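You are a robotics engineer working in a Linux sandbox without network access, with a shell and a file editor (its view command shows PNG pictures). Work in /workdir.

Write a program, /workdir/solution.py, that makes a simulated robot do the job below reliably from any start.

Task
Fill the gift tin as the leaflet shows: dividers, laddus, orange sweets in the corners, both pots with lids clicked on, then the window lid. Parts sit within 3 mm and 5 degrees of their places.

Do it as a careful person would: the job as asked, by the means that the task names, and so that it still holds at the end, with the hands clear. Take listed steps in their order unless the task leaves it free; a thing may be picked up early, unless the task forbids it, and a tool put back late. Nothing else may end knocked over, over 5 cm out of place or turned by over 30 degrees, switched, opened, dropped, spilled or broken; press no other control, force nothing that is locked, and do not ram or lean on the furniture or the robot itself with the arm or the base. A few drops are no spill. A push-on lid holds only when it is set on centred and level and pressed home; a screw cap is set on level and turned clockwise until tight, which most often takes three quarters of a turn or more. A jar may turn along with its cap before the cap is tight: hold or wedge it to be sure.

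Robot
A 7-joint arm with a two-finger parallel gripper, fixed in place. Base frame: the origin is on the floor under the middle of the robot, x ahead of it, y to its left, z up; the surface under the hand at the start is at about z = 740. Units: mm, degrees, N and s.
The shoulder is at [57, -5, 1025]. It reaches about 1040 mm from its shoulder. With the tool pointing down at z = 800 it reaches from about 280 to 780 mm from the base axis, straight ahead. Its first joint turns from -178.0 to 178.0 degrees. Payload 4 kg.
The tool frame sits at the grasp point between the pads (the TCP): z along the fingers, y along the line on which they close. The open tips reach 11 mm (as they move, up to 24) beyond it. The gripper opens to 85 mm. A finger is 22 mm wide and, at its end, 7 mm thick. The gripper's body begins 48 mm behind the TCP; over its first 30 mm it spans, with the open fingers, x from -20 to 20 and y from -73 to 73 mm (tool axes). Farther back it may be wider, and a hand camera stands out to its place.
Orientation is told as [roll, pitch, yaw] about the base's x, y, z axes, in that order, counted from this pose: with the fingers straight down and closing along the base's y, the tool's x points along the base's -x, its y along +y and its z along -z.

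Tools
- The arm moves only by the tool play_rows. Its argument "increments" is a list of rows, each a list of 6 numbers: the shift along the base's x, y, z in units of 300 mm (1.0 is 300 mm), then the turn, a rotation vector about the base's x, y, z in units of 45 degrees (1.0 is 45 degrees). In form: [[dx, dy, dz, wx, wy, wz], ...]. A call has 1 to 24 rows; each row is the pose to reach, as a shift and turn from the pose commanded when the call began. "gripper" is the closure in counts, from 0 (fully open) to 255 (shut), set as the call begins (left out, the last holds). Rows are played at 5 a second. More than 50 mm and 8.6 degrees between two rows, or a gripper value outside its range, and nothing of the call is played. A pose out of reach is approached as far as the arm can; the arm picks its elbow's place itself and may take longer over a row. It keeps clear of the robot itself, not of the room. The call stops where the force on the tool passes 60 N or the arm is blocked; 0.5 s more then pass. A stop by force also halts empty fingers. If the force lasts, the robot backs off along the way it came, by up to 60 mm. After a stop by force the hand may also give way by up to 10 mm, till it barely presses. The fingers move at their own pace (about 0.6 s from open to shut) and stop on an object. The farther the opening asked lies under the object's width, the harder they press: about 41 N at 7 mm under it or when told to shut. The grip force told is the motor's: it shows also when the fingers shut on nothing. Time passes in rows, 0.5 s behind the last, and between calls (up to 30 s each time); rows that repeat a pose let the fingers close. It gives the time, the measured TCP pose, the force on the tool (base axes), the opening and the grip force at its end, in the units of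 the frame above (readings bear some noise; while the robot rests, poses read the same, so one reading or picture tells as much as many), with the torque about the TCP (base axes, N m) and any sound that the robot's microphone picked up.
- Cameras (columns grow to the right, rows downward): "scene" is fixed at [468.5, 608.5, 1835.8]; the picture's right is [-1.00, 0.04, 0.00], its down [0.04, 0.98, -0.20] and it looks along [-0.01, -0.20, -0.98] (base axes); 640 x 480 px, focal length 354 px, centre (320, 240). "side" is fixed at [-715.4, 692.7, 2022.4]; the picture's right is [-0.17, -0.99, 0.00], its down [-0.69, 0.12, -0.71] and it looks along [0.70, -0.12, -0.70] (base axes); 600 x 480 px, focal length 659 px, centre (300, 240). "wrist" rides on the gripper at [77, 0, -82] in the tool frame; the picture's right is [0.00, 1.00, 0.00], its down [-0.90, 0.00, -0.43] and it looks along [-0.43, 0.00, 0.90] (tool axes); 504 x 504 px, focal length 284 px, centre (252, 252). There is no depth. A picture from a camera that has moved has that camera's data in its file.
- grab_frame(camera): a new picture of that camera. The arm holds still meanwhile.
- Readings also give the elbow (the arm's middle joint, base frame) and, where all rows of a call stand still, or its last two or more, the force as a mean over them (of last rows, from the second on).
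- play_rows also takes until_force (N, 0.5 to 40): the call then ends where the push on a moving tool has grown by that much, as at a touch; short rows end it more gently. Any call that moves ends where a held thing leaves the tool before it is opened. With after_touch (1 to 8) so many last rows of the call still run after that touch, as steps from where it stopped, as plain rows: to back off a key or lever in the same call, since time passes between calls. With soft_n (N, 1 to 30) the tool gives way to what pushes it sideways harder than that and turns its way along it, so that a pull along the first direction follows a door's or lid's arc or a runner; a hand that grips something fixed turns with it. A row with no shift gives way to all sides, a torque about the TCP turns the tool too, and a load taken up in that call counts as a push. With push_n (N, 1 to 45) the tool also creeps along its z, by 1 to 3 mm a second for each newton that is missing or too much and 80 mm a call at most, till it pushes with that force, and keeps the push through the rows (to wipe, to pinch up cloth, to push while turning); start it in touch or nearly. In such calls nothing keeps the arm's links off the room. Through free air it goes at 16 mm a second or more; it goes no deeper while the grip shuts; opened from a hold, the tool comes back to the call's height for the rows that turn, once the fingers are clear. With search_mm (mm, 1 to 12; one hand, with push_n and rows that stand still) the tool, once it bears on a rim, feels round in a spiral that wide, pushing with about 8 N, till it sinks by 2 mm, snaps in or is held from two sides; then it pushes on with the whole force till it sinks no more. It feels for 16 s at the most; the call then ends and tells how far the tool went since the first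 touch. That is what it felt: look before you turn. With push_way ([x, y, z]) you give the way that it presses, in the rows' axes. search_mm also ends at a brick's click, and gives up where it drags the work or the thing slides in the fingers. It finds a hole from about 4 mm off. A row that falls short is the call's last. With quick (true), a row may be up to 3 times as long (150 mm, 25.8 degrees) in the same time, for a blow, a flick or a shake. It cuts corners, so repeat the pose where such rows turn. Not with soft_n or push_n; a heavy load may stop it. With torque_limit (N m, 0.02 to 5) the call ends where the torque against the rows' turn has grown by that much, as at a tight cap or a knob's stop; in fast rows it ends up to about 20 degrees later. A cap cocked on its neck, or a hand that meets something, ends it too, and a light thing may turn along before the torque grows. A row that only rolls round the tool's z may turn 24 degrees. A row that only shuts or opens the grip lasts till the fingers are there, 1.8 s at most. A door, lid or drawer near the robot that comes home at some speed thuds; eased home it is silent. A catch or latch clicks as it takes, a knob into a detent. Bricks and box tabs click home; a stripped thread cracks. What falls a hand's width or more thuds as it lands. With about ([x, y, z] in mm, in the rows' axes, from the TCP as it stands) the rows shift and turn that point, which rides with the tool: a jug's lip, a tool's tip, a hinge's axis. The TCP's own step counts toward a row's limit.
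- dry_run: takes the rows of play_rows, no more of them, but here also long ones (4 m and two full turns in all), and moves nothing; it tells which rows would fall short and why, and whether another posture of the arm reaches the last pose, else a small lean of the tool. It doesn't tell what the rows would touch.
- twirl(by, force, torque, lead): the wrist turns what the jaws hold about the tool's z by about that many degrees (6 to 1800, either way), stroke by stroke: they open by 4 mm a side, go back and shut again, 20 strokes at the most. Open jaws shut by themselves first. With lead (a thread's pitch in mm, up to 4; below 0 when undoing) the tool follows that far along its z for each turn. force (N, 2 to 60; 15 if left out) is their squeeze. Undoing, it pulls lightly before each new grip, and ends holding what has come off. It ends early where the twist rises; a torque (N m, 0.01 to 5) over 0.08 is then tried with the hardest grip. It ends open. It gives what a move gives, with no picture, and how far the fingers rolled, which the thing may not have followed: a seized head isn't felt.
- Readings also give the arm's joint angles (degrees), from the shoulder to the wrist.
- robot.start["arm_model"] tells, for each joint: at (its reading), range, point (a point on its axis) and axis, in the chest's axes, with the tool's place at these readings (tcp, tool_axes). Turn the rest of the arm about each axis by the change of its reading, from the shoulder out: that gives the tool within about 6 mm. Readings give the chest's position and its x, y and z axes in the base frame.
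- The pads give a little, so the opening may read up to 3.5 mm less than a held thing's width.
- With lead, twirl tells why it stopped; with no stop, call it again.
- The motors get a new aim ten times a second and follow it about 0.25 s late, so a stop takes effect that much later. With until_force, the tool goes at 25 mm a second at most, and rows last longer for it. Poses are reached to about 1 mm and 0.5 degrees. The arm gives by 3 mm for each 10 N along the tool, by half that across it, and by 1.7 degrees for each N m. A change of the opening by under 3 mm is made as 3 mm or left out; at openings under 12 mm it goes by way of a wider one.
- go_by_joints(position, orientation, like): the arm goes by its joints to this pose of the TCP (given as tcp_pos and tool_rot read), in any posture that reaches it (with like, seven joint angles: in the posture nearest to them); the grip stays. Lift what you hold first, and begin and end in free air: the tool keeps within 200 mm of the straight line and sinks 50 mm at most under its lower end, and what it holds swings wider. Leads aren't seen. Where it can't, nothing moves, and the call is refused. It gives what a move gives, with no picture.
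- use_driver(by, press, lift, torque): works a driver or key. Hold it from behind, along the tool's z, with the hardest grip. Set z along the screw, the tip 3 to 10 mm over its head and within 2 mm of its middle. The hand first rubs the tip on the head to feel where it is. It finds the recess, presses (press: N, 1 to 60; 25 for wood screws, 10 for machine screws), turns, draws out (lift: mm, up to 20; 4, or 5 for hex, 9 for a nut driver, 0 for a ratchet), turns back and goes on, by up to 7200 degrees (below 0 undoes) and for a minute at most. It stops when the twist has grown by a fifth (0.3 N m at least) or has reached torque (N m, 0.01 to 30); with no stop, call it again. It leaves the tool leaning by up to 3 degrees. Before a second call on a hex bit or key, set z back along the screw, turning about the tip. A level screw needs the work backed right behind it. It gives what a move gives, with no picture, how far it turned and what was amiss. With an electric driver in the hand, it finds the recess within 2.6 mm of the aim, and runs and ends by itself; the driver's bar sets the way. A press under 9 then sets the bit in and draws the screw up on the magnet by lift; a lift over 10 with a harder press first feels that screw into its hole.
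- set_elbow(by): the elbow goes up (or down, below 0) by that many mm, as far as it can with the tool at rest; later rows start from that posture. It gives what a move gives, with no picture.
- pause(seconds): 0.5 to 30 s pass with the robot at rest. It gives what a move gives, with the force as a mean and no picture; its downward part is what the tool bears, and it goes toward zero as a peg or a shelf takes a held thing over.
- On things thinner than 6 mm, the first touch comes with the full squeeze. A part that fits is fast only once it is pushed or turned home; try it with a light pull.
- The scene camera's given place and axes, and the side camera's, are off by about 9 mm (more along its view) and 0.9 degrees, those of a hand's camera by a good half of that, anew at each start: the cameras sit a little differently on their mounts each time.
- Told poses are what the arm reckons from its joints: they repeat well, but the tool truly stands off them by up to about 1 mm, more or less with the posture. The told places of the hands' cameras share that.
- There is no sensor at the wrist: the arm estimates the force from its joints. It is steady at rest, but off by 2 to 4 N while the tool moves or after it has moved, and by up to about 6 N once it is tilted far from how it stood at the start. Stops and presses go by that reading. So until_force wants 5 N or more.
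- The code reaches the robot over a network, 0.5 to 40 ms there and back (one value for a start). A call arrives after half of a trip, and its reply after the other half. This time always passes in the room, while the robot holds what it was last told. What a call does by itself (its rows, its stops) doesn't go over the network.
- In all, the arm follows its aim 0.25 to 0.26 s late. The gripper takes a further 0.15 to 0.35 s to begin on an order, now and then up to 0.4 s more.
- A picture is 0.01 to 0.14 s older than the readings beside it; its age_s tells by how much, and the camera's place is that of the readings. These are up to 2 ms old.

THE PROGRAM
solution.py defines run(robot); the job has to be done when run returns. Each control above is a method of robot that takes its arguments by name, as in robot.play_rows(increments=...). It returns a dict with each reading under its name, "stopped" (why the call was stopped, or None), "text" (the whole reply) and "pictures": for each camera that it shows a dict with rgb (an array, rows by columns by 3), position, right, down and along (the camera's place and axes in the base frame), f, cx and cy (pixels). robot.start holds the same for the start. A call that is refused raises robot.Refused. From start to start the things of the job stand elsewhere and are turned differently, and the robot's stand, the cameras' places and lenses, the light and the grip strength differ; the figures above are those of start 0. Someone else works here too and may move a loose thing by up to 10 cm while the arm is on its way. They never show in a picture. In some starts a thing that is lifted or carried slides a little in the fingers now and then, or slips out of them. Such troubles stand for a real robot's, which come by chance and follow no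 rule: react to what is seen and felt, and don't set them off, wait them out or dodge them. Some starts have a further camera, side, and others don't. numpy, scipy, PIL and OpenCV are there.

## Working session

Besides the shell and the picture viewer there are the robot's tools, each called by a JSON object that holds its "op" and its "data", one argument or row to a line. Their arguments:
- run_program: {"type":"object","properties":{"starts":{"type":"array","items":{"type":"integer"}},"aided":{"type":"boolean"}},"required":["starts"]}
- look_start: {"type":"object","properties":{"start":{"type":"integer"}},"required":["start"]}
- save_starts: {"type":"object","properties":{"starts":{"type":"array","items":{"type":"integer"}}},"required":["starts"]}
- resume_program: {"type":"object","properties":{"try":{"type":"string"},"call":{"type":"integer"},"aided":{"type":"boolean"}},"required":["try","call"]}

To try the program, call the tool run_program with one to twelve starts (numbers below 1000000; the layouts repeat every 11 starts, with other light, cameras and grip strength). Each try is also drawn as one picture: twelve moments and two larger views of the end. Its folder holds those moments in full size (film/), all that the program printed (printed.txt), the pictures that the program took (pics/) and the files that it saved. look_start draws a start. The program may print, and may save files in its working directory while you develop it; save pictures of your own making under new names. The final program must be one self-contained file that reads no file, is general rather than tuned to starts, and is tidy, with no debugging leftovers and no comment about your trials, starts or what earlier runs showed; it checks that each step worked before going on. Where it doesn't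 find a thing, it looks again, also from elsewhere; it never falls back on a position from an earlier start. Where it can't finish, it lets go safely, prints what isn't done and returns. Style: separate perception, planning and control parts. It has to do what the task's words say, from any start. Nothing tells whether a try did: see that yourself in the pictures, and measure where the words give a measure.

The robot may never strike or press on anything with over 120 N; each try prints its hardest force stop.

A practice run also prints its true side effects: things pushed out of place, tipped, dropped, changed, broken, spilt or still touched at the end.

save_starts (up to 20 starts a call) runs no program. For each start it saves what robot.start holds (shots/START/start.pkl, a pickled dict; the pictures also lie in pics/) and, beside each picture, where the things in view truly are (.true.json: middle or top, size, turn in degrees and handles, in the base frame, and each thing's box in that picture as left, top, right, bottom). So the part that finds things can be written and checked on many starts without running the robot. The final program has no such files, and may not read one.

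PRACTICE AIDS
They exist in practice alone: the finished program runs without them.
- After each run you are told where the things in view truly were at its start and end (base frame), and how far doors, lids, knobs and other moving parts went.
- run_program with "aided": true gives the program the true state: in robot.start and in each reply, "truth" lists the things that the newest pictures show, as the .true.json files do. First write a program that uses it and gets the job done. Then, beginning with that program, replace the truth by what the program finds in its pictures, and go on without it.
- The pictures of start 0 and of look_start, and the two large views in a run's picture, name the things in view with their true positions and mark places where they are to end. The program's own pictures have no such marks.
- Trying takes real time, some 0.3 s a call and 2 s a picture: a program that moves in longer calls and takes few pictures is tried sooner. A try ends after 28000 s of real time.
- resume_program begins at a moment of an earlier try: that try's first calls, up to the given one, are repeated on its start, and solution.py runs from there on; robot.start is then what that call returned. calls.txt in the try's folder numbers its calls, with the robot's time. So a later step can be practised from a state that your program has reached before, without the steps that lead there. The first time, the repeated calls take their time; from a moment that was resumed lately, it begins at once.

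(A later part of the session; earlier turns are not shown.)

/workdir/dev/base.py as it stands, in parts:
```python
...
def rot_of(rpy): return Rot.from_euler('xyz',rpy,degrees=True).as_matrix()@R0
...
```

{"op": "run_program", "data": {
  "starts": [4],
  "aided": true
}}

```text
start 4: the program ran to its end; ended at 35 s after 31 calls; force stops 0; side effects: none; picture: runs/003_start4/film.png
truly, at the start (base frame, mm): long divider middle [559.0, 402.0, 762.0], turned 45.0 degrees; long divider middle [578.0, 383.0, 762.0], turned 45.0 degrees; short divider middle [597.0, 364.0, 762.0], turned 45.0 degrees; short divider middle [617.0, 345.0, 762.0], turned 45.0 degrees; short divider middle [636.0, 326.0, 762.0], turned 45.0 degrees; rava laddu middle [45.0, 689.0, 762.0], turned -43.0 degrees; rava laddu middle [95.0, 644.0, 762.0], turned -43.0 degrees; rava laddu middle [144.0, 598.0, 762.0], turned -43.0 degrees; rava laddu middle [193.0, 553.0, 762.0], turned -43.0 degrees; rava laddu middle [91.0, 739.0, 762.0], turned -43.0 degrees; rava laddu middle [141.0, 694.0, 762.0], turned -43.0 degrees; kesari sweet middle [190.0, 648.0, 762.0], turned -43.0 degrees; kesari sweet middle [239.0, 603.0, 762.0], turned -43.0 degrees; kesari sweet middle [137.0, 789.0, 762.0], turned -43.0 degrees; kesari sweet middle [187.0, 744.0, 762.0], turned -43.0 degrees; nut powder pot middle [236.0, 699.0, 760.0], turned -43.0 degrees
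truly, at the end (base frame, mm): long divider middle [559.0, 402.0, 762.0], turned 45.0 degrees; long divider middle [578.0, 383.0, 762.0], turned 45.0 degrees; short divider middle [597.0, 364.0, 762.0], turned 45.0 degrees; short divider middle [617.0, 345.0, 762.0], turned 45.0 degrees; short divider middle [636.0, 326.0, 762.0], turned 45.0 degrees; rava laddu middle [45.0, 689.0, 762.0], turned -43.0 degrees; rava laddu middle [95.0, 644.0, 762.0], turned -43.0 degrees; rava laddu middle [144.0, 598.0, 762.0], turned -43.0 degrees; rava laddu middle [193.0, 553.0, 762.0], turned -43.0 degrees; rava laddu middle [91.0, 739.0, 762.0], turned -43.0 degrees; rava laddu middle [141.0, 694.0, 762.0], turned -43.0 degrees; kesari sweet middle [190.0, 648.0, 762.0], turned -43.0 degrees; kesari sweet middle [239.0, 603.0, 762.0], turned -43.0 degrees; kesari sweet middle [137.0, 789.0, 762.0], turned -43.0 degrees; kesari sweet middle [187.0, 744.0, 762.0], turned -43.0 degrees; nut powder pot middle [236.0, 699.0, 760.0], turned -43.0 degrees
.7, 75.1] []
cap [581. 237. 807.] [513.1, 273.4, 796.6] [-1.2, -5.5, 26.7] [12.0, 48.0, -33.3, 93.3, 38.4, 44.9, 144.0] []
cap2 [548. 225. 811.] [480.5, 261.4, 800.1] [-4.4, -30.2, 27.4] [67.7, 42.1, 42.5, 127.1, 55.3, -19.7, 107.7] []
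taken
[{'name': 'long divider', 'centre': [559.0, 402.0, 762.0], 'size': [203.0, 3.0, 20.0], 'yaw': 45.0, 'tilt': 0, 'foot_top_z': [752.0, 772.0]}, {'name': 'long divider', 'centre': [578.0, 383.0, 762.0], 'size': [203.0, 3.0, 20.0], 'yaw': 45.0, 'tilt': 0, 'foot_top_z': [752.0, 772.0]}, {'name': 'short divider', 'centre': [597.0, 364.0, 762.0], 'size': [152.0, 3.0, 20.0], 'yaw': 45.0, 'tilt': 0, 'foot_top_z': [752.0, 772.0]}, {'name': 'short divider', 'centre': [617.0, 345.0, 762.0], 'size': [152.0, 3.0, 20.0], 'yaw': 45.0, 'tilt': 0, 'foot_top_z': [752.0, 772.0]}, {'name': 'short divider', 'centre': [636.0, 326.0, 762.0], 'size': [152.0, 3.0, 20.0], 'yaw': 45.0, 'tilt': 0, 'foot_top_z': [752.0, 772.0]}, {'name': 'rava laddu', 'centre': [45.0, 689.0, 762.0], 'size': [38.0, 38.0, 37.0], 'yaw': -43.0, 'tilt': 0, 'foot_top_z': [744.0, 781.0]}, {'name': 'rava laddu', 'centre': [95.0, 644.0, 762.0], 'size': [38.0, 38.0, 37.0], 'yaw': -43.0, 'tilt': 0, 'foot_top_z': [744.0, 781.0]}, {'name': 'rava laddu', 'centre': [144.0, 598.0, 762.0], 'size': [38.0, 38.0, 37.0], 'yaw': -43.0, 'tilt': 0, 'foot_top_z': [744.0, 781.0]}, {'name': 'rava laddu', 'centre': [193.0, 553.0, 762.0], 'size': [38.0, 38.0, 37.0], 'yaw': -43.0, 'tilt': 0, 'foot_top_z': [744.0, 781.0]}, {'name': 'rava laddu', 'centre': [91.0, 739.0, 762.0], 'size': [38.0, 38.0, 37.0], 'yaw': -43.0, 'tilt': 0, 'foot_top_z': [744.0, 781.0]}, {'name': 'rava laddu', 'centre': [141.0, 694.0, 762.0], 'size': [38.0, 38.0, 37.0], 'yaw': -43.0, 'tilt': 0, 'foot_top_z': [744.0, 781.0]}, {'name': 'kesari sweet', 'centre': [190.0, 648.0, 762.0], 'size': [38.0, 38.0, 37.0], 'yaw': -43.0, 'tilt': 0, 'foot_top_z': [744.0, 781.0]}, {'name': 'kesari sweet', 'centre': [239.0, 603.0, 762.0], 'size': [38.0, 38.0, 37.0], 'yaw': -43.0, 'tilt':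 0, 'foot_top_z': [744.0, 781.0]}, {'name': 'kesari sweet', 'centre': [137.0, 789.0, 762.0], 'size': [38.0, 38.0, 37.0], 'yaw': -43.0, 'tilt': 0, 'foot_top_z': [744.0, 781.0]}, {'name': 'kesari sweet', 'centre': [187.0, 744.0, 762.0], 'size': [38.0, 38.0, 37.0], 'yaw': -43.0, 'tilt': 0, 'foot_top_z': [744.0, 781.0]}, {'name': 'nut powder pot', 'centre': [236.0, 699.0, 760.0], 'size': [40.0, 40.0, 32.0], 'yaw': -43.0, 'tilt': 0, 'foot_top_z': [744.0, 776.0]}]
```

```bash
cd /workdir/runs/003_start4; ls . pics film; cut -c1-250 printed.txt; head -40 calls.txt | cut -c1-200
```

```text
.:
calls.txt
cap.pkl
cap2.pkl
film
film.png
leaf.pkl
leafL.pkl
leafLb.pkl
leafR.pkl
leafRb.pkl
lid.pkl
lid2.pkl
pics
printed.txt
rack.pkl
rack2.pkl
solution.py
tin.pkl
tin2.pkl
tray.pkl
tray2.pkl

film:
00_0s.png
01_6s.png
02_6s.png
03_13s.png
04_13s.png
05_20s.png
06_20s.png
07_27s.png
08_27s.png
09_32s.png
10_32s.png
11_35s.png

pics:
000_scene.json
000_scene.png
000_side.json
000_side.png
000_wrist.json
000_wrist.png
002_wrist.json
002_wrist.png
004_wrist.json
004_wrist.png
007_wrist.json
007_wrist.png
009_wrist.json
009_wrist.png
011_wrist.json
011_wrist.png
014_wrist.json
014_wrist.png
017_wrist.json
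017_wrist.png
020_wrist.json
020_wrist.png
022_wrist.json
022_wrist.png
024_wrist.json
024_wrist.png
026_wrist.json
026_wrist.png
029_wrist.json
029_wrist.png
031_wrist.json
031_wrist.png
034_wrist.json
034_wrist.png
036_wrist.json
036_wrist.png
tray [153. 647. 906.] [153.6, 645.9, 906.8] [0.1, 9.8, 70.1] [78.3, 69.8, -23.0, 14.5, 19.2, 106.3, 165.6] []
tray2 [214. 654. 831.] [214.7, 653.8, 832.2] [-0.1, 0.1, 70.1] [69.4, 63.4, -23.2, 43.5, 21.3, 76.1, 164.4] []
tin [452. 523. 871.] [385.2, 559.1, 859.6] [0.9, 14.3, 53.6] [58.4, 78.9, -20.8, 2.4, 18.1, 113.1, 173.6] []
tin2 [419. 488. 840.] [352.2, 524.1, 829.8] [-2.6, -15.5, 54.0] [49.3, 45.3, -23.9, 88.2, 36.3, 39.3, 142.6] []
lid [451. 725. 901.] [384.7, 760.7, 891.0] [-3.9, -25.3, 65.1] [62.8, 67.9, -29.5, 28.9, 37.1, 62.7, 164.9] []
lid2 [467. 750. 841.] [399.5, 786.6, 829.2] [-6.4, -40.2, 66.7] [60.8, 66.7, -24.1, 52.1, 56.1, 31.2, 140.5] []
leaf [684. 463. 985.] [616.0, 500.0, 973.7] [-6.5, -40.3, 48.5] [28.5, 42.3, -27.1, 77.0, 46.2, 28.8, 149.2] []
leafL [698. 604. 971.] [630.4, 639.7, 959.9] [-6.5, -40.3, 48.5] [42.4, 59.2, -27.9, 44.1, 45.5, 44.4, 154.0] []
leafR [815. 448. 971.] [747.0, 484.5, 959.8] [-6.1, -40.4, 43.5] [23.8, 56.6, -32.1, 51.8, 42.7, 38.7, 163.3] []
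leafLb [683. 584. 891.] [615.8, 620.5, 879.1] [-6.4, -40.4, 48.4] [42.5, 59.0, -20.7, 58.8, 50.2, 30.5, 142.2] []
leafRb [795. 438. 891.] [726.5, 474.5, 879.3] [-5.9, -40.4, 43.5] [24.2, 57.6, -26.0, 64.3, 49.0, 25.7, 152.3] []
rack [599. 366. 880.] [531.7, 402.7, 867.9] [-0.1, 4.5, 51.4] [27.8, 59.5, -37.1, 51.4, 31.9, 81.8, 174.7] []
rack2 [573. 388. 855.] [505.4, 424.7, 843.0] [-3.2, -20.3, -38.3] [49.7, 55.1, -8.8, 60.6, 28.9, 71.7, 75.1] []
cap [581. 237. 807.] [513.1, 273.4, 796.6] [-1.2, -5.5, 26.7] [12.0, 48.0, -33.3, 93.3, 38.4, 44.9, 144.0] []
cap2 [548. 225. 811.] [480.5, 261.4, 800.1] [-4.4, -30.2, 27.4] [67.7, 42.1, 42.5, 127.1, 55.3, -19.7, 107.7] []
taken
[{'name': 'long divider', 'centre': [559.0, 402.0, 762.0], 'size': [203.0, 3.0, 20.0], 'yaw': 45.0, 'tilt': 0, 'foot_top_z': [752.0, 772.0]}, {'name': 'long divider', 'centre': [578.0, 383.0, 762.0], 'size': [203.0, 3.0, 20.0], 'yaw': 45.0, 'tilt': 0
1 2.7 s play_rows
2 2.8 s grab_frame
3 4.0 s play_rows
4 4.0 s grab_frame
5 6.1 s play_rows
6 6.2 s grab_frame
7 8.4 s play_rows
8 8.4 s grab_frame
9 11.0 s play_rows
10 11.0 s grab_frame
11 12.8 s play_rows
12 12.9 s grab_frame
13 15.0 s play_rows
14 17.7 s play_rows
15 17.7 s grab_frame
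16 19.8 s play_rows
17 19.8 s grab_frame
18 21.4 s play_rows
19 21.4 s grab_frame
20 23.1 s play_rows
21 23.1 s grab_frame
22 24.6 s play_rows
23 24.6 s grab_frame
24 27.1 s play_rows
25 27.1 s grab_frame
26 30.1 s play_rows
27 30.1 s grab_frame
28 32.4 s play_rows
29 32.5 s grab_frame
30 34.7 s play_rows
31 34.8 s grab_frame
```

View /workdir/runs/003_start4/film.png

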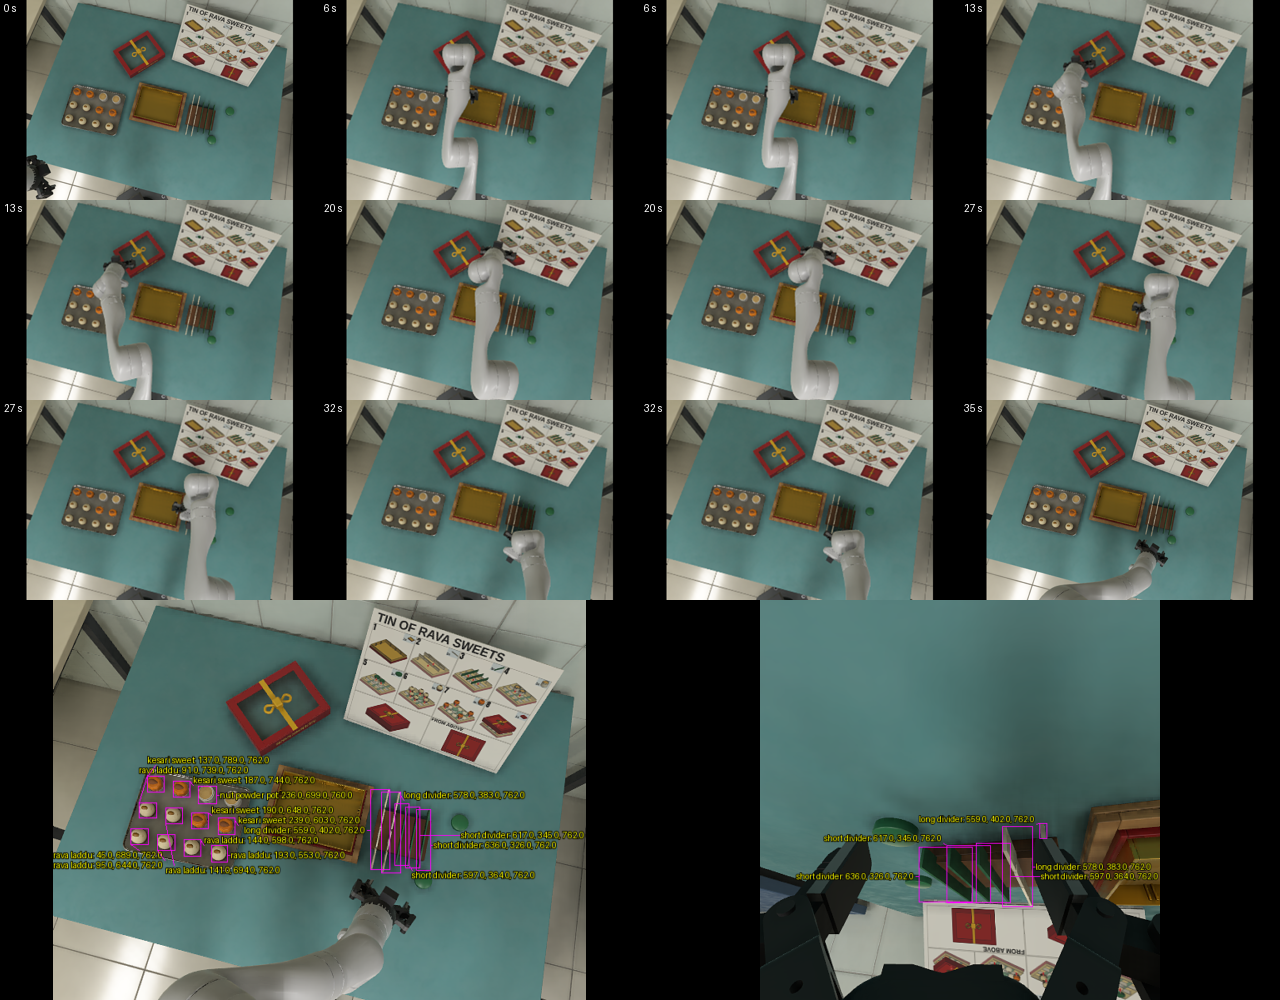

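```bash
cd /workdir; cat > dev/mont.py <<'E'
import sys,pickle,numpy as np
from PIL import Image
def load(f):
    if f.endswith('.pkl'):
        o=pickle.load(open(f,'rb')); return Image.fromarray(list(o['pictures'].values())[0]['rgb'])
    return Image.open(f).convert('RGB')
out=sys.argv[1]; sc=float(sys.argv[2]); cols=int(sys.argv[3]); rot=int(sys.argv[4])
ims=[load(f).rotate(rot) for f in sys.argv[5:]]
ims=[i.resize((int(i.width*sc),int(i.height*sc)),Image.BICUBIC) for i in ims]
w=max(i.width for i in ims); h=max(i.height for i in ims)
W=Image.new('RGB',(w*cols,h*((len(ims)+cols-1)//cols)))
for k,i in enumerate(ims): W.paste(i,(w*(k%cols),h*(k//cols)))
W.save(out)
E
cd runs/003_start4; python3 ../../dev/mont.py /tmp/m1.png 1.9 2 180 leafL.pkl leafR.pkl leafLb.pkl leafRb.pkl; python3 ../../dev/mont.py /tmp/m2.png 1.3 3 180 tray.pkl tray2.pkl tin2.pkl lid2.pkl rack.pkl rack2.pkl
```

```text
(no output)
```

View /tmp/m1.png

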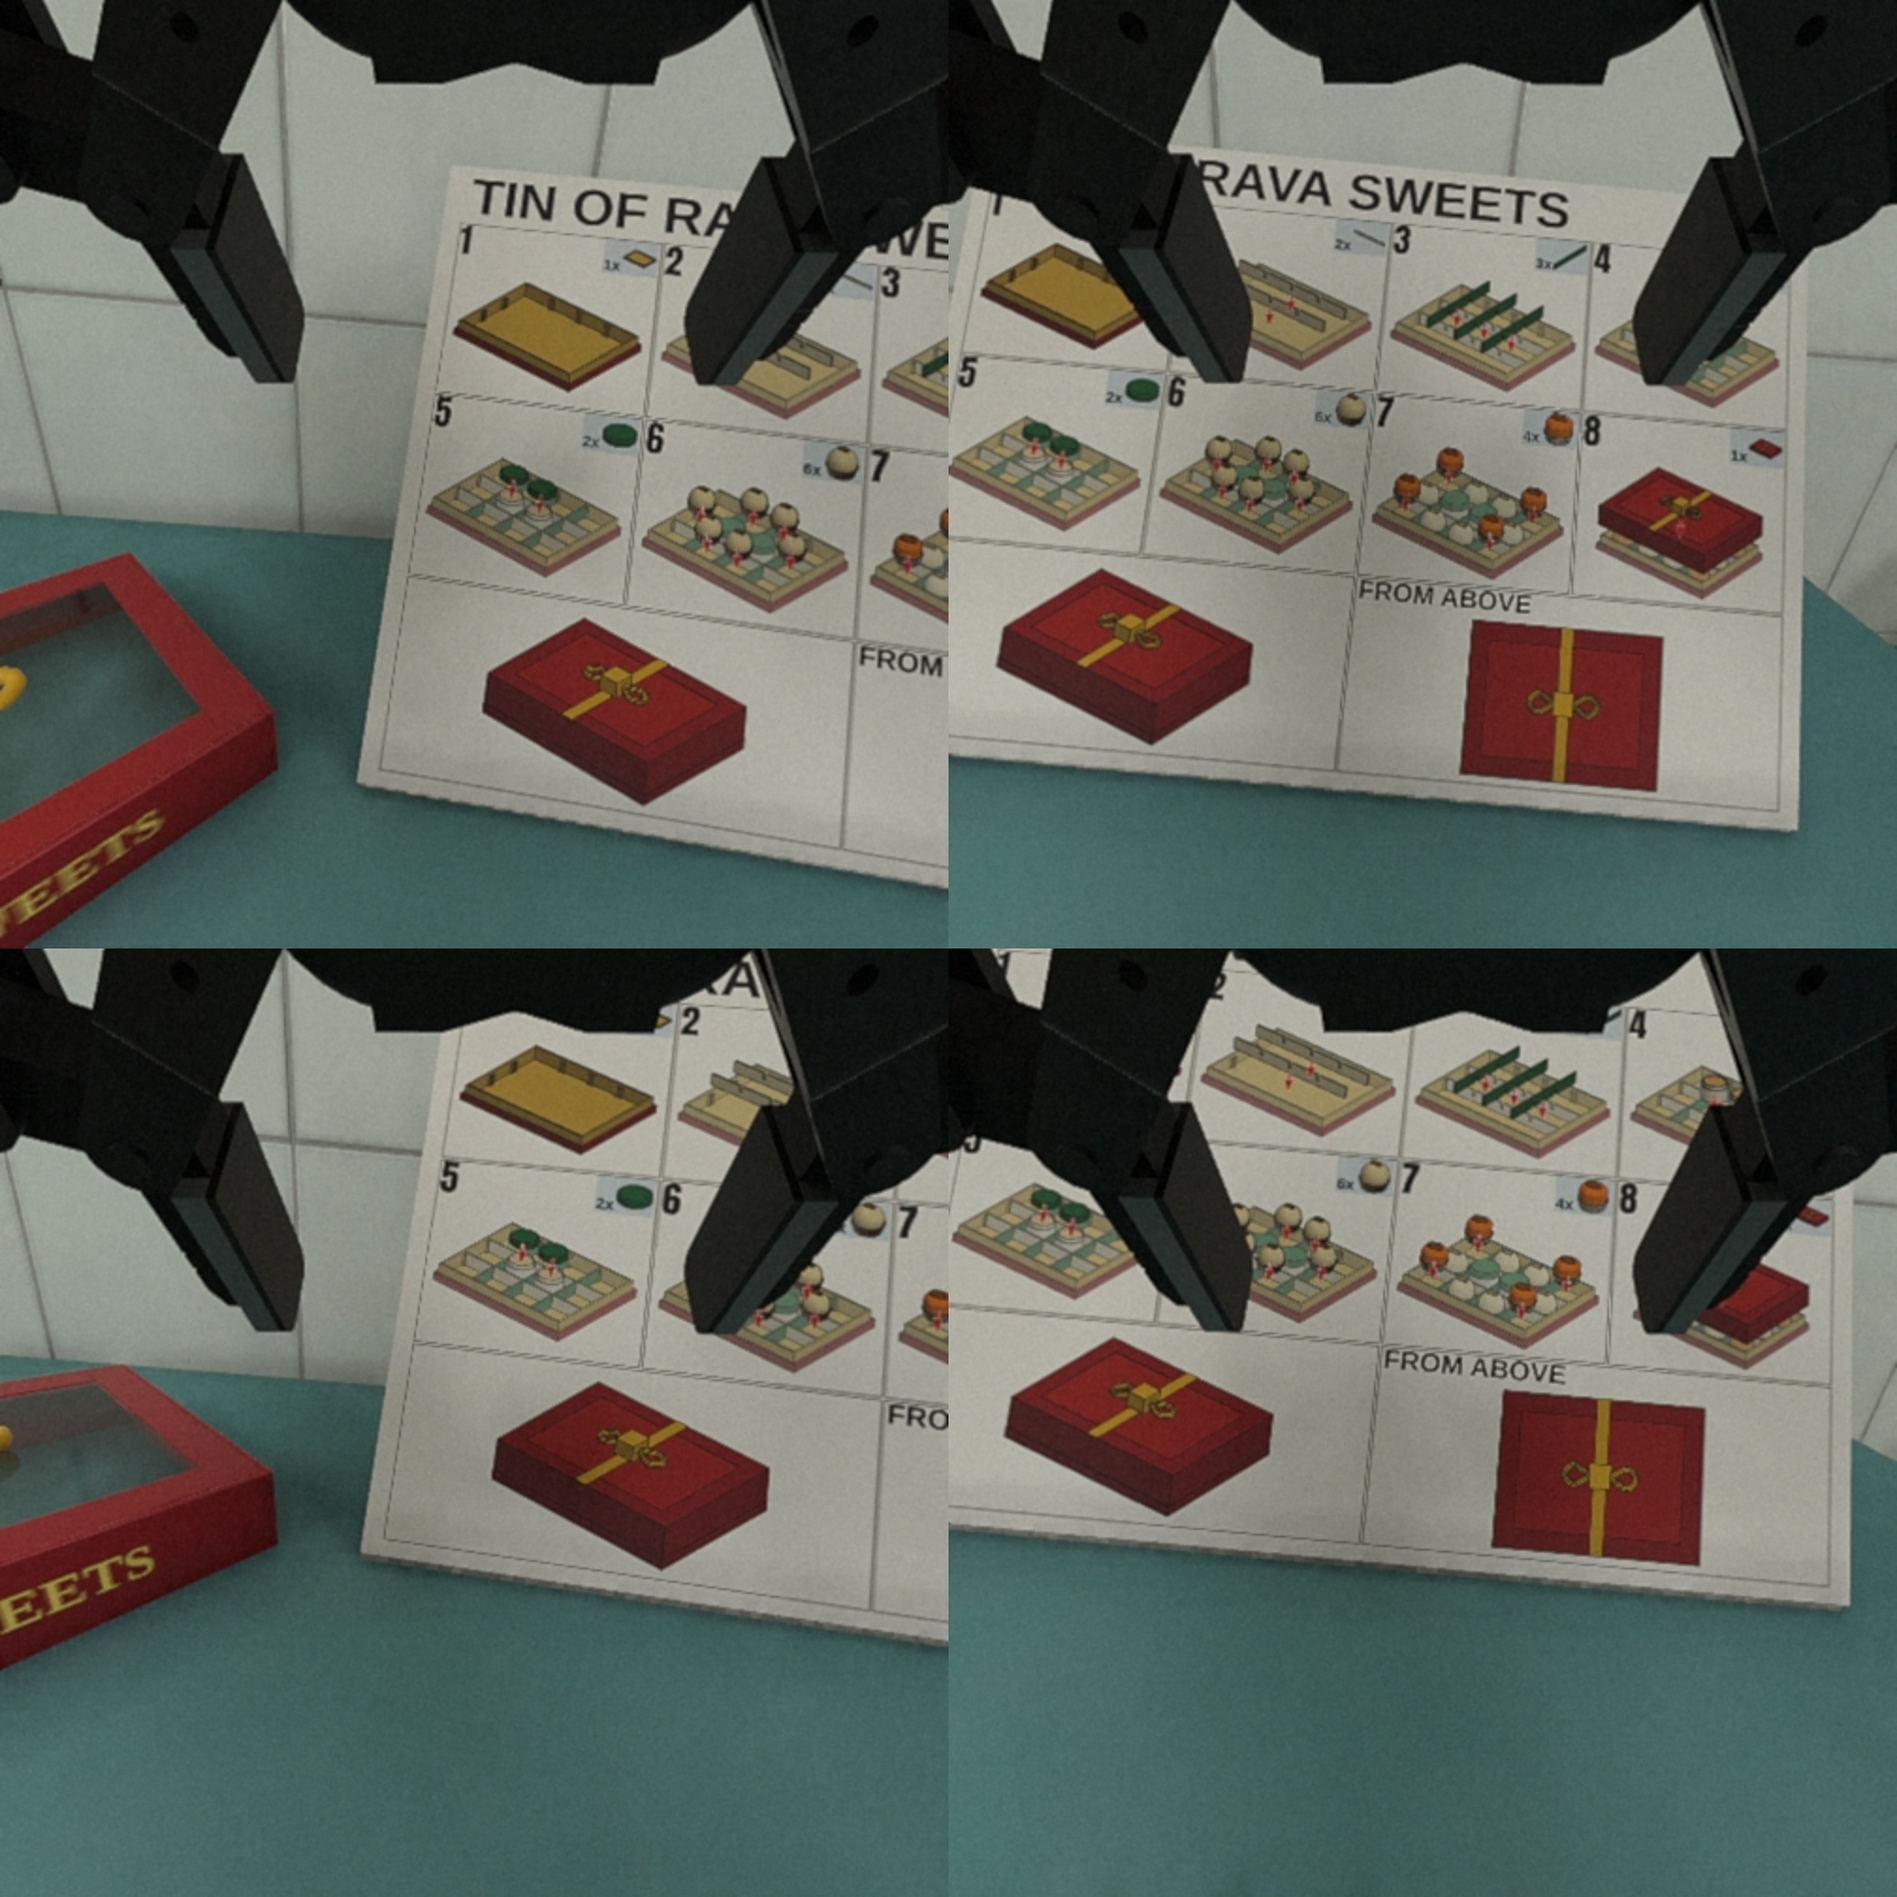

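View /tmp/m2.png

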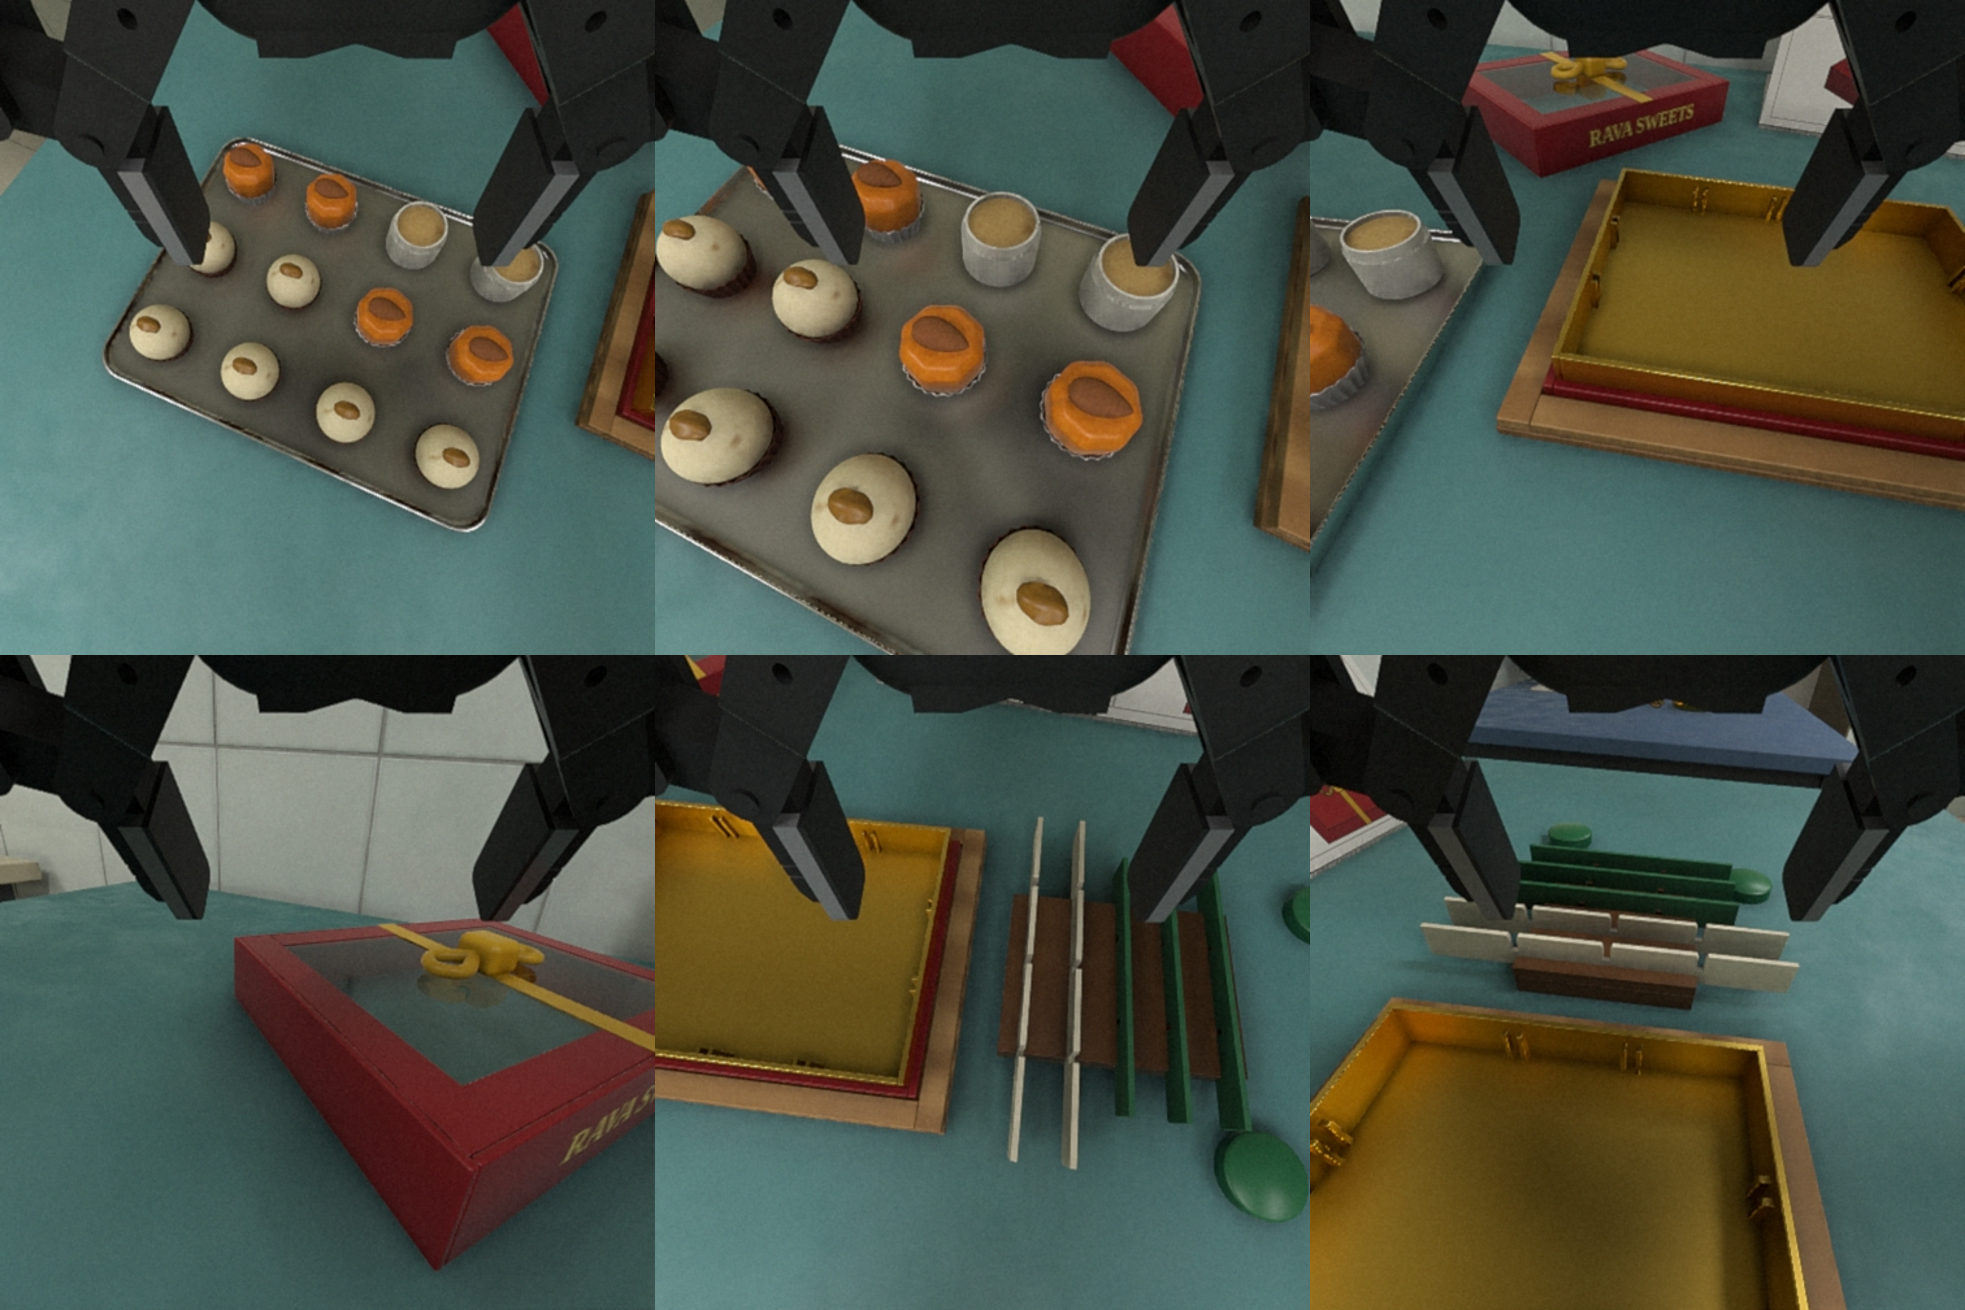

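```bash
cd /workdir; cat > /tmp/a.py <<'E'
import sys; sys.path.insert(0,'dev')
from base import *
import glob
np.set_printoptions(precision=2,suppress=True,linewidth=200)
def rel(d):
    p=d['pictures']['wrist']; R=rot_of(d['tool_rot'])
    return R.T@(p['position']-d['tcp_pos']), R.T@p['along'], R.T@p['right']
for s in range(20):
    d=pickle.load(open(f'shots/{s}/start.pkl','rb'))
    a,b,c=rel(d); print(s,a,b*100,c*100,d['arm_model']['point'][0],d['chest position'],d['finger_gap'],d['joint angles'])
for f in glob.glob('runs/003_start4/*.pkl'):
    d=pickle.load(open(f,'rb'))
    if 'tool_rot' in d:
        a,b,c=rel(d); print(f,a,b*100,c*100)
print(d.keys())
E
python3 /tmp/a.py; python3 dev/mont.py /tmp/m1.png 0.7 4 180 shots/{0,1,2,3,4,5,6,7}/pics/000_wrist.png
```

```text
0 [ 77.8  -0.6 -81.1] [-43.05  -0.06  90.25] [ -0.11 100.     0.02] [60.0, 0.0, -128.4] [0.1, -0.0, 1024.6] 85.2 [-31.8, 25.4, -70.3, 82.7, 23.8, 88.4, 142.8]
1 [ 75.4   0.4 -77.1] [-43.03  -0.01  90.27] [  0.05 100.     0.03] [60.0, 0.0, -128.4] [0.1, -0.1, 1025.1] 85.3 [-12.7, 33.8, -48.6, 79.4, 25.3, 78.0, 143.9]
2 [ 76.8   1.  -81.3] [-42.96   0.06  90.3 ] [  0.11 100.    -0.02] [60.0, 0.0, -128.4] [-0.0, -0.1, 1024.7] 85.2 [-31.8, 25.4, -70.3, 82.7, 23.8, 88.4, 142.7]
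3 [ 77.17   0.86 -81.43] [-43.12   0.03  90.23] [  0.03 100.    -0.02] [60.0, 0.0, -128.4] [-0.0, 0.1, 1024.8] 85.2 [-47.0, 48.2, -98.0, 92.1, 47.9, 94.4, 129.8]
4 [ 76.   -0.4 -81.3] [-43.05  -0.03  90.26] [  0.04 100.     0.05] [60.0, 0.0, -128.4] [-0.1, 0.2, 1024.9] 85.1 [95.1, 25.0, -12.5, 84.3, 5.5, 71.3, 71.8]
5 [ 76.    0.7 -81.4] [-43.15   0.01  90.21] [  0.07 100.     0.02] [60.0, 0.0, -128.4] [-0.1, -0.1, 1024.7] 85.1 [74.8, 18.6, 0.6, 84.7, -0.2, 76.7, 105.8]
6 [ 77.64   0.16 -81.07] [-43.08   0.05  90.25] [  0.02 100.    -0.04] [60.0, 0.0, -128.4] [-0.1, 0.1, 1024.8] 85.2 [-25.9, 24.2, -66.1, 84.5, 22.1, 85.6, 140.0]
7 [ 77.4    1.06 -81.  ] [-43.02   0.03  90.27] [  0.12 100.     0.03] [60.0, 0.0, -128.4] [-0.2, -0.1, 1024.8] 85.2 [-2.6, 28.0, 39.4, 76.2, -17.5, 81.9, -138.9]
8 [ 77.4   0.  -81.3] [-42.88  -0.01  90.34] [  0.1  100.     0.06] [60.0, 0.0, -128.4] [-0.1, 0.1, 1024.9] 85.3 [-34.8, 26.2, 9.9, 80.6, -4.5, 73.6, -135.0]
9 [ 78.   -0.4 -81.3] [-43.11   0.16  90.23] [  0.04 100.    -0.17] [60.0, 0.0, -128.4] [0.1, 0.1, 1024.7] 85.1 [48.6, 23.9, -6.5, 81.3, 2.7, 74.9, 124.7]
10 [ 76.4   0.7 -81.2] [-42.91  -0.08  90.32] [ -0.13 100.     0.02] [60.0, 0.0, -128.4] [0.0, -0.1, 1024.9] 85.3 [16.6, 17.6, 33.8, 80.9, -9.7, 84.4, -163.1]
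11 [ 77.1  -0.8 -81.3] [-43.09  -0.18  90.23] [  0.01 100.     0.2 ] [60.0, 0.0, -128.4] [0.0, 0.0, 1024.7] 85.3 [54.4, 16.4, -1.4, 88.0, 0.4, 75.6, 124.2]
12 [ 78.04  -0.1  -81.26] [-43.18   0.17  90.2 ] [  0.03 100.    -0.18] [60.0, 0.0, -128.4] [0.0, 0.0, 1024.8] 85.3 [-21.4, 35.3, -54.9, 78.1, 28.5, 81.0, 147.3]
13 [ 75.96   0.9  -81.13] [-42.94   0.08  90.31] [ -0.02 100.    -0.09] [60.0, 0.0, -128.4] [0.1, -0.1, 1024.7] 85.3 [0.0, 15.2, -38.4, 86.1, 9.5, 81.9, 141.2]
14 [ 76.9    0.63 -81.3 ] [-43.09   0.05  90.25] [  0.07 100.    -0.03] [60.0, 0.0, -128.4] [-0.1, -0.0, 1024.6] 85.2 [43.2, 38.8, 82.1, 92.5, -38.6, 83.1, -137.7]
15 [ 77.6   0.9 -81.1] [-43.01  -0.05  90.27] [ -0.09 100.     0.01] [60.0, 0.0, -128.4] [0.2, 0.2, 1024.7] 85.3 [50.8, 16.3, -1.9, 89.0, 0.6, 74.7, 127.2]
16 [ 76.9   -0.73 -81.5 ] [-43.06   0.11  90.25] [  0.03 100.    -0.09] [60.0, 0.0, -128.4] [0.0, -0.0, 1024.8] 85.1 [-38.2, 33.9, -61.6, 86.6, 30.1, 77.6, 154.1]
17 [ 76.8   1.2 -81.4] [-42.91   0.01  90.33] [ -0.12 100.    -0.07] [60.0, 0.0, -128.4] [-0.0, 0.0, 1025.0] 85.2 [-28.9, 31.1, -65.4, 87.9, 28.6, 79.5, 141.3]
18 [ 75.9   0.9 -81.2] [-43.     0.01  90.28] [ -0.12 100.    -0.07] [60.0, 0.0, -128.4] [-0.1, 0.3, 1024.8] 85.0 [22.9, 27.3, -16.1, 76.2, 7.5, 77.5, 141.0]
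19 [ 76.8   0.8 -81.1] [-43.01  -0.04  90.28] [  0.11 100.     0.1 ] [60.0, 0.0, -128.4] [-0.1, 0.1, 1024.8] 85.1 [1.1, 29.1, 40.0, 80.6, -18.7, 77.0, -140.5]
dict_keys(['stopped', 'text', 'taken', 'truth', 'pictures'])
```

View /tmp/m1.png

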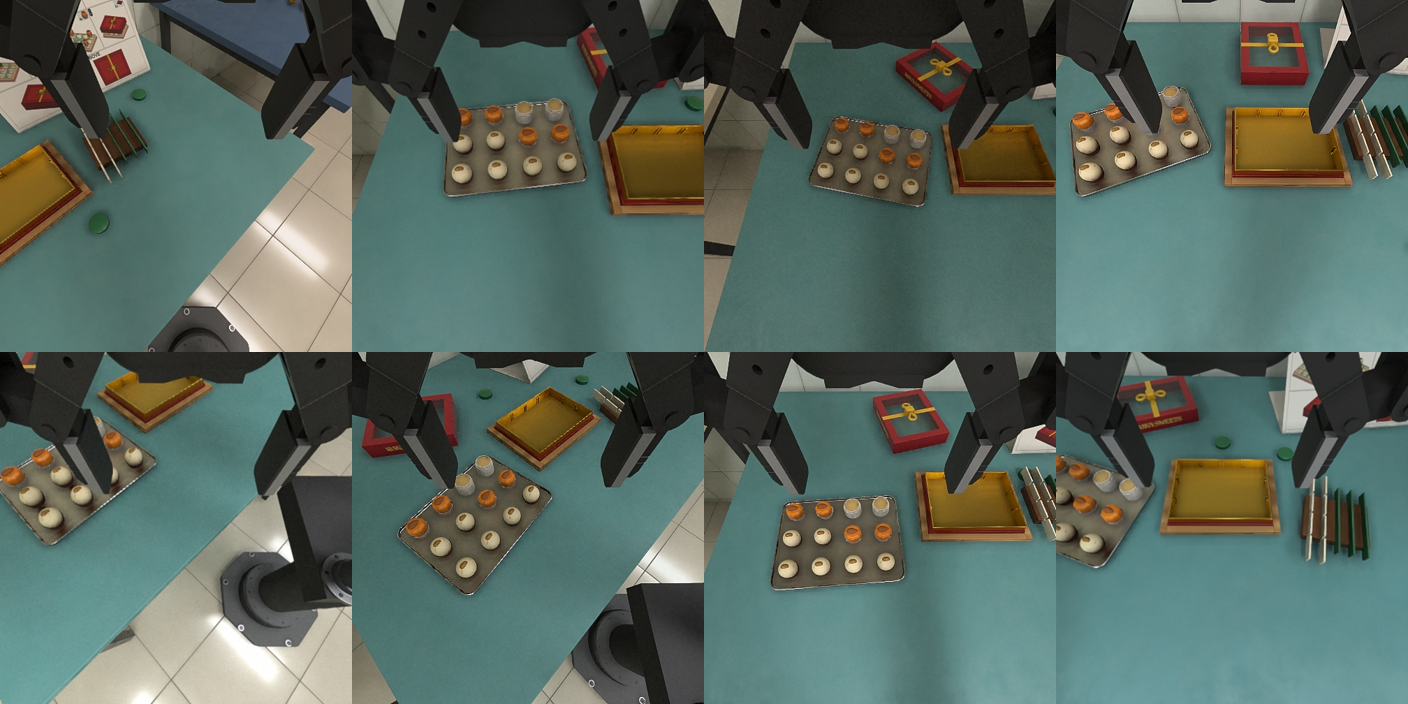

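```bash
cd /workdir; cat > dev/base.py <<'E'
import numpy as np, cv2, pickle
from scipy.spatial.transform import Rotation as Rot
np.set_printoptions(precision=2,suppress=True,linewidth=200)
R0=np.diag([-1.,1.,-1.])
def rot_of(rpy): return Rot.from_euler('xyz',rpy,degrees=True).as_matrix()@R0
def Rz(a): return Rot.from_euler('z',a,degrees=True).as_matrix()
def wrap(a): return (a+180)%360-180
def radial(p): return np.degrees(np.arctan2(p[1],p[0]-60))
def yaw_of(R): return np.degrees(np.arctan2(-R[0,1],R[1,1]))
class Arm:
    def __init__(s,robot):
        s.r=robot; s.take(robot.start)
    def take(s,o):
        s.last=o; s.p=np.array(o['tcp_pos'],float); s.R=rot_of(o['tool_rot']); s.q=np.array(o['joint angles']); return o
    def line(s,p,R=None,step=45,rstep=8,**kw):
        p=np.array(p,float); R=s.R if R is None else R
        while True:
            d=p-s.p; w=Rot.from_matrix(R@s.R.T).as_rotvec(degrees=True)
            n=max(1,int(np.ceil(max(np.linalg.norm(d)/step,np.linalg.norm(w)/rstep))))
            m=min(n,24)
            rows=[list(d*(i+1)/n/300)+list(w*(i+1)/n/45) for i in range(m)]
            s.take(s.r.play_rows(increments=[[float(x) for x in r] for r in rows],**kw))
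            if s.last['stopped']:
                print('STOP',s.last['stopped']); return s.last
            if m==n: return s.last
    def go(s,p,R=None,**kw):
        p=np.array(p,float); R=s.R if R is None else R
        side=lambda y,pp:(y-radial(pp))%360
        y0=yaw_of(s.R); a0=side(y0,s.p); a1=side(yaw_of(R),p)
        if s.q[6]>90 and a0<90: a0+=360
        if s.q[6]<-90 and a0>270: a0-=360
        turn=a1-a0+wrap(radial(p)-radial(s.p))
        if abs(turn)>150:
            n=int(abs(turn)/120)+1; p0=s.p.copy(); Ra=s.R.copy()
            for i in range(1,n): s.line(p0+(p-p0)*i/n,tool_R(y0+turn*i/n))
        return s.line(p,R,**kw)
    def err(s,p,R): return np.r_[s.p-p,Rot.from_matrix(s.R@R.T).as_rotvec(degrees=True)]
    def shot(s,name,cam='wrist',settle=True):
        if settle: s.take(s.r.pause(seconds=0.5))
        o=s.r.grab_frame(camera=cam)
        d=dict(o['pictures'][cam]); d.update(p=s.p,R=s.R,q=s.q,gap=s.last['finger_gap'],truth=o.get('truth'))
        pickle.dump(d,open(f'{name}.pkl','wb'))
        return d
def ray(pic,uv):
    d=pic['right']*(uv[0]-pic['cx'])/pic['f']+pic['down']*(uv[1]-pic['cy'])/pic['f']+pic['along']
    return d
def hit(pic,uv,z):
    d=ray(pic,uv); return pic['position']+d*(z-pic['position'][2])/d[2]
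CAM_P=np.array([77.,0,-81.3]); CAM_A=np.array([-0.4305,0,0.9025])
def tool_R(yaw,lean=0,roll=0):
    return Rz(yaw)@Rot.from_euler('y',-lean,degrees=True).as_matrix()@Rot.from_euler('x',roll,degrees=True).as_matrix()@R0
def view_pose(target,dist,yaw,lean=0,back=0):
    R=tool_R(yaw,lean)
    ax=Rot.from_euler('y',back,degrees=True).as_matrix()@CAM_A
    cam=np.array(target,float)-R@ax*dist
    return cam-R@CAM_P,R
E
sed -i 's/return Image.fromarray(list(o\[.pictures.\].values())\[0\]\[.rgb.\])/return Image.fromarray(o["rgb"])/' dev/mont.py
cat > dev/ex1.py <<'E'
def run(robot):
    a=Arm(robot)
    def look(name,t,d,yaw,lean,back=15):
        p,R=view_pose(t,d,yaw,lean,back)
        o=a.go(p,R); e1=a.err(p,R)
        s=a.shot(name); e2=a.err(p,R)
        print(name,p.round(),e1,e2,a.q, a.R.T@(s['position']-a.p))
    T=np.array([437,507,760.]); ex=Rz(-43)[:,0]; ey=Rz(-43)[:,1]
    look('t0',T,220,-43,-10)
    p,R=a.p.copy(),a.R.copy()
    for d in [(0.3,0,0),(0.6,0,0),(0.6,0.3,0),(0.6,0.3,-0.3),(0,0,0),(0,0,0)]:
        a.line(p+d,R); print('small',d,a.err(p,R),a.last['contact_force'])
    for w in [0.2,0.4,0,0]:
        a.line(p,Rz(w)@R); print('turn',w,a.err(p,R))
    print(a.last['text'])
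    k=1
    for yaw in [-43,-88,-133,-178,-223]:
        for lean,d in [(-12,200),(10,220)]:
            look(f't{k}',T,d,yaw,lean); k+=1
    a.line(a.p+[0,0,60])
    look('rib0',T+ex*102+ey*25,115,-223,-20,0)
    a.line(a.p+[0,0,60])
    look('rib1',T-ey*76,135,-133,5,0)
    a.line(a.p+[0,0,60])
    look('rib2',T-ey*76,115,-133,-25,0)
    a.line(a.p+[0,0,80])
    look('rack0',(578,383,762),160,-133,-20)
    look('rack1',(578,383,762),170,-43,10,5)
    a.line(a.p+[0,0,40])
    look('rack2',(617,345,762),170,-223,15,5)
    a.line(a.p+[0,0,40])
    look('cap0',(731,304,745),120,-160,-25,0)
    a.line(a.p+[0,0,80])
    look('cap1',(731,304,745),170,-100,20,0)
    a.line(a.p+[0,0,80])
    a.go((400,500,950),tool_R(-120))
    look('lid0',(496,797,780),190,-120,-40,5)
    look('lid1',(496,797,780),150,-120,-55,0)
    a.line(a.p+[0,0,40])
    look('lid2',(496,797,780),260,-30,15,0)
    a.line(a.p+[0,-50,40])
    look('pot0',(260,676,765),130,-110,-25,0)
    a.line(a.p+[0,0,40])
    look('pot1',(260,676,765),180,-20,25,0)
    look('sw0',(170,620,765),130,-110,-25,0)
    a.go((300,400,1000),tool_R(-130,0))
    for g in [0,60,120,180,230,255]:
        a.line(a.p,gripper=g); a.take(robot.pause(seconds=1)); s=a.shot(f'g{g}'); print(g,a.last['finger_gap'],a.last['gripper_force'])
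E
cat dev/base.py dev/ex1.py > solution.py
```

```text
(no output)
```

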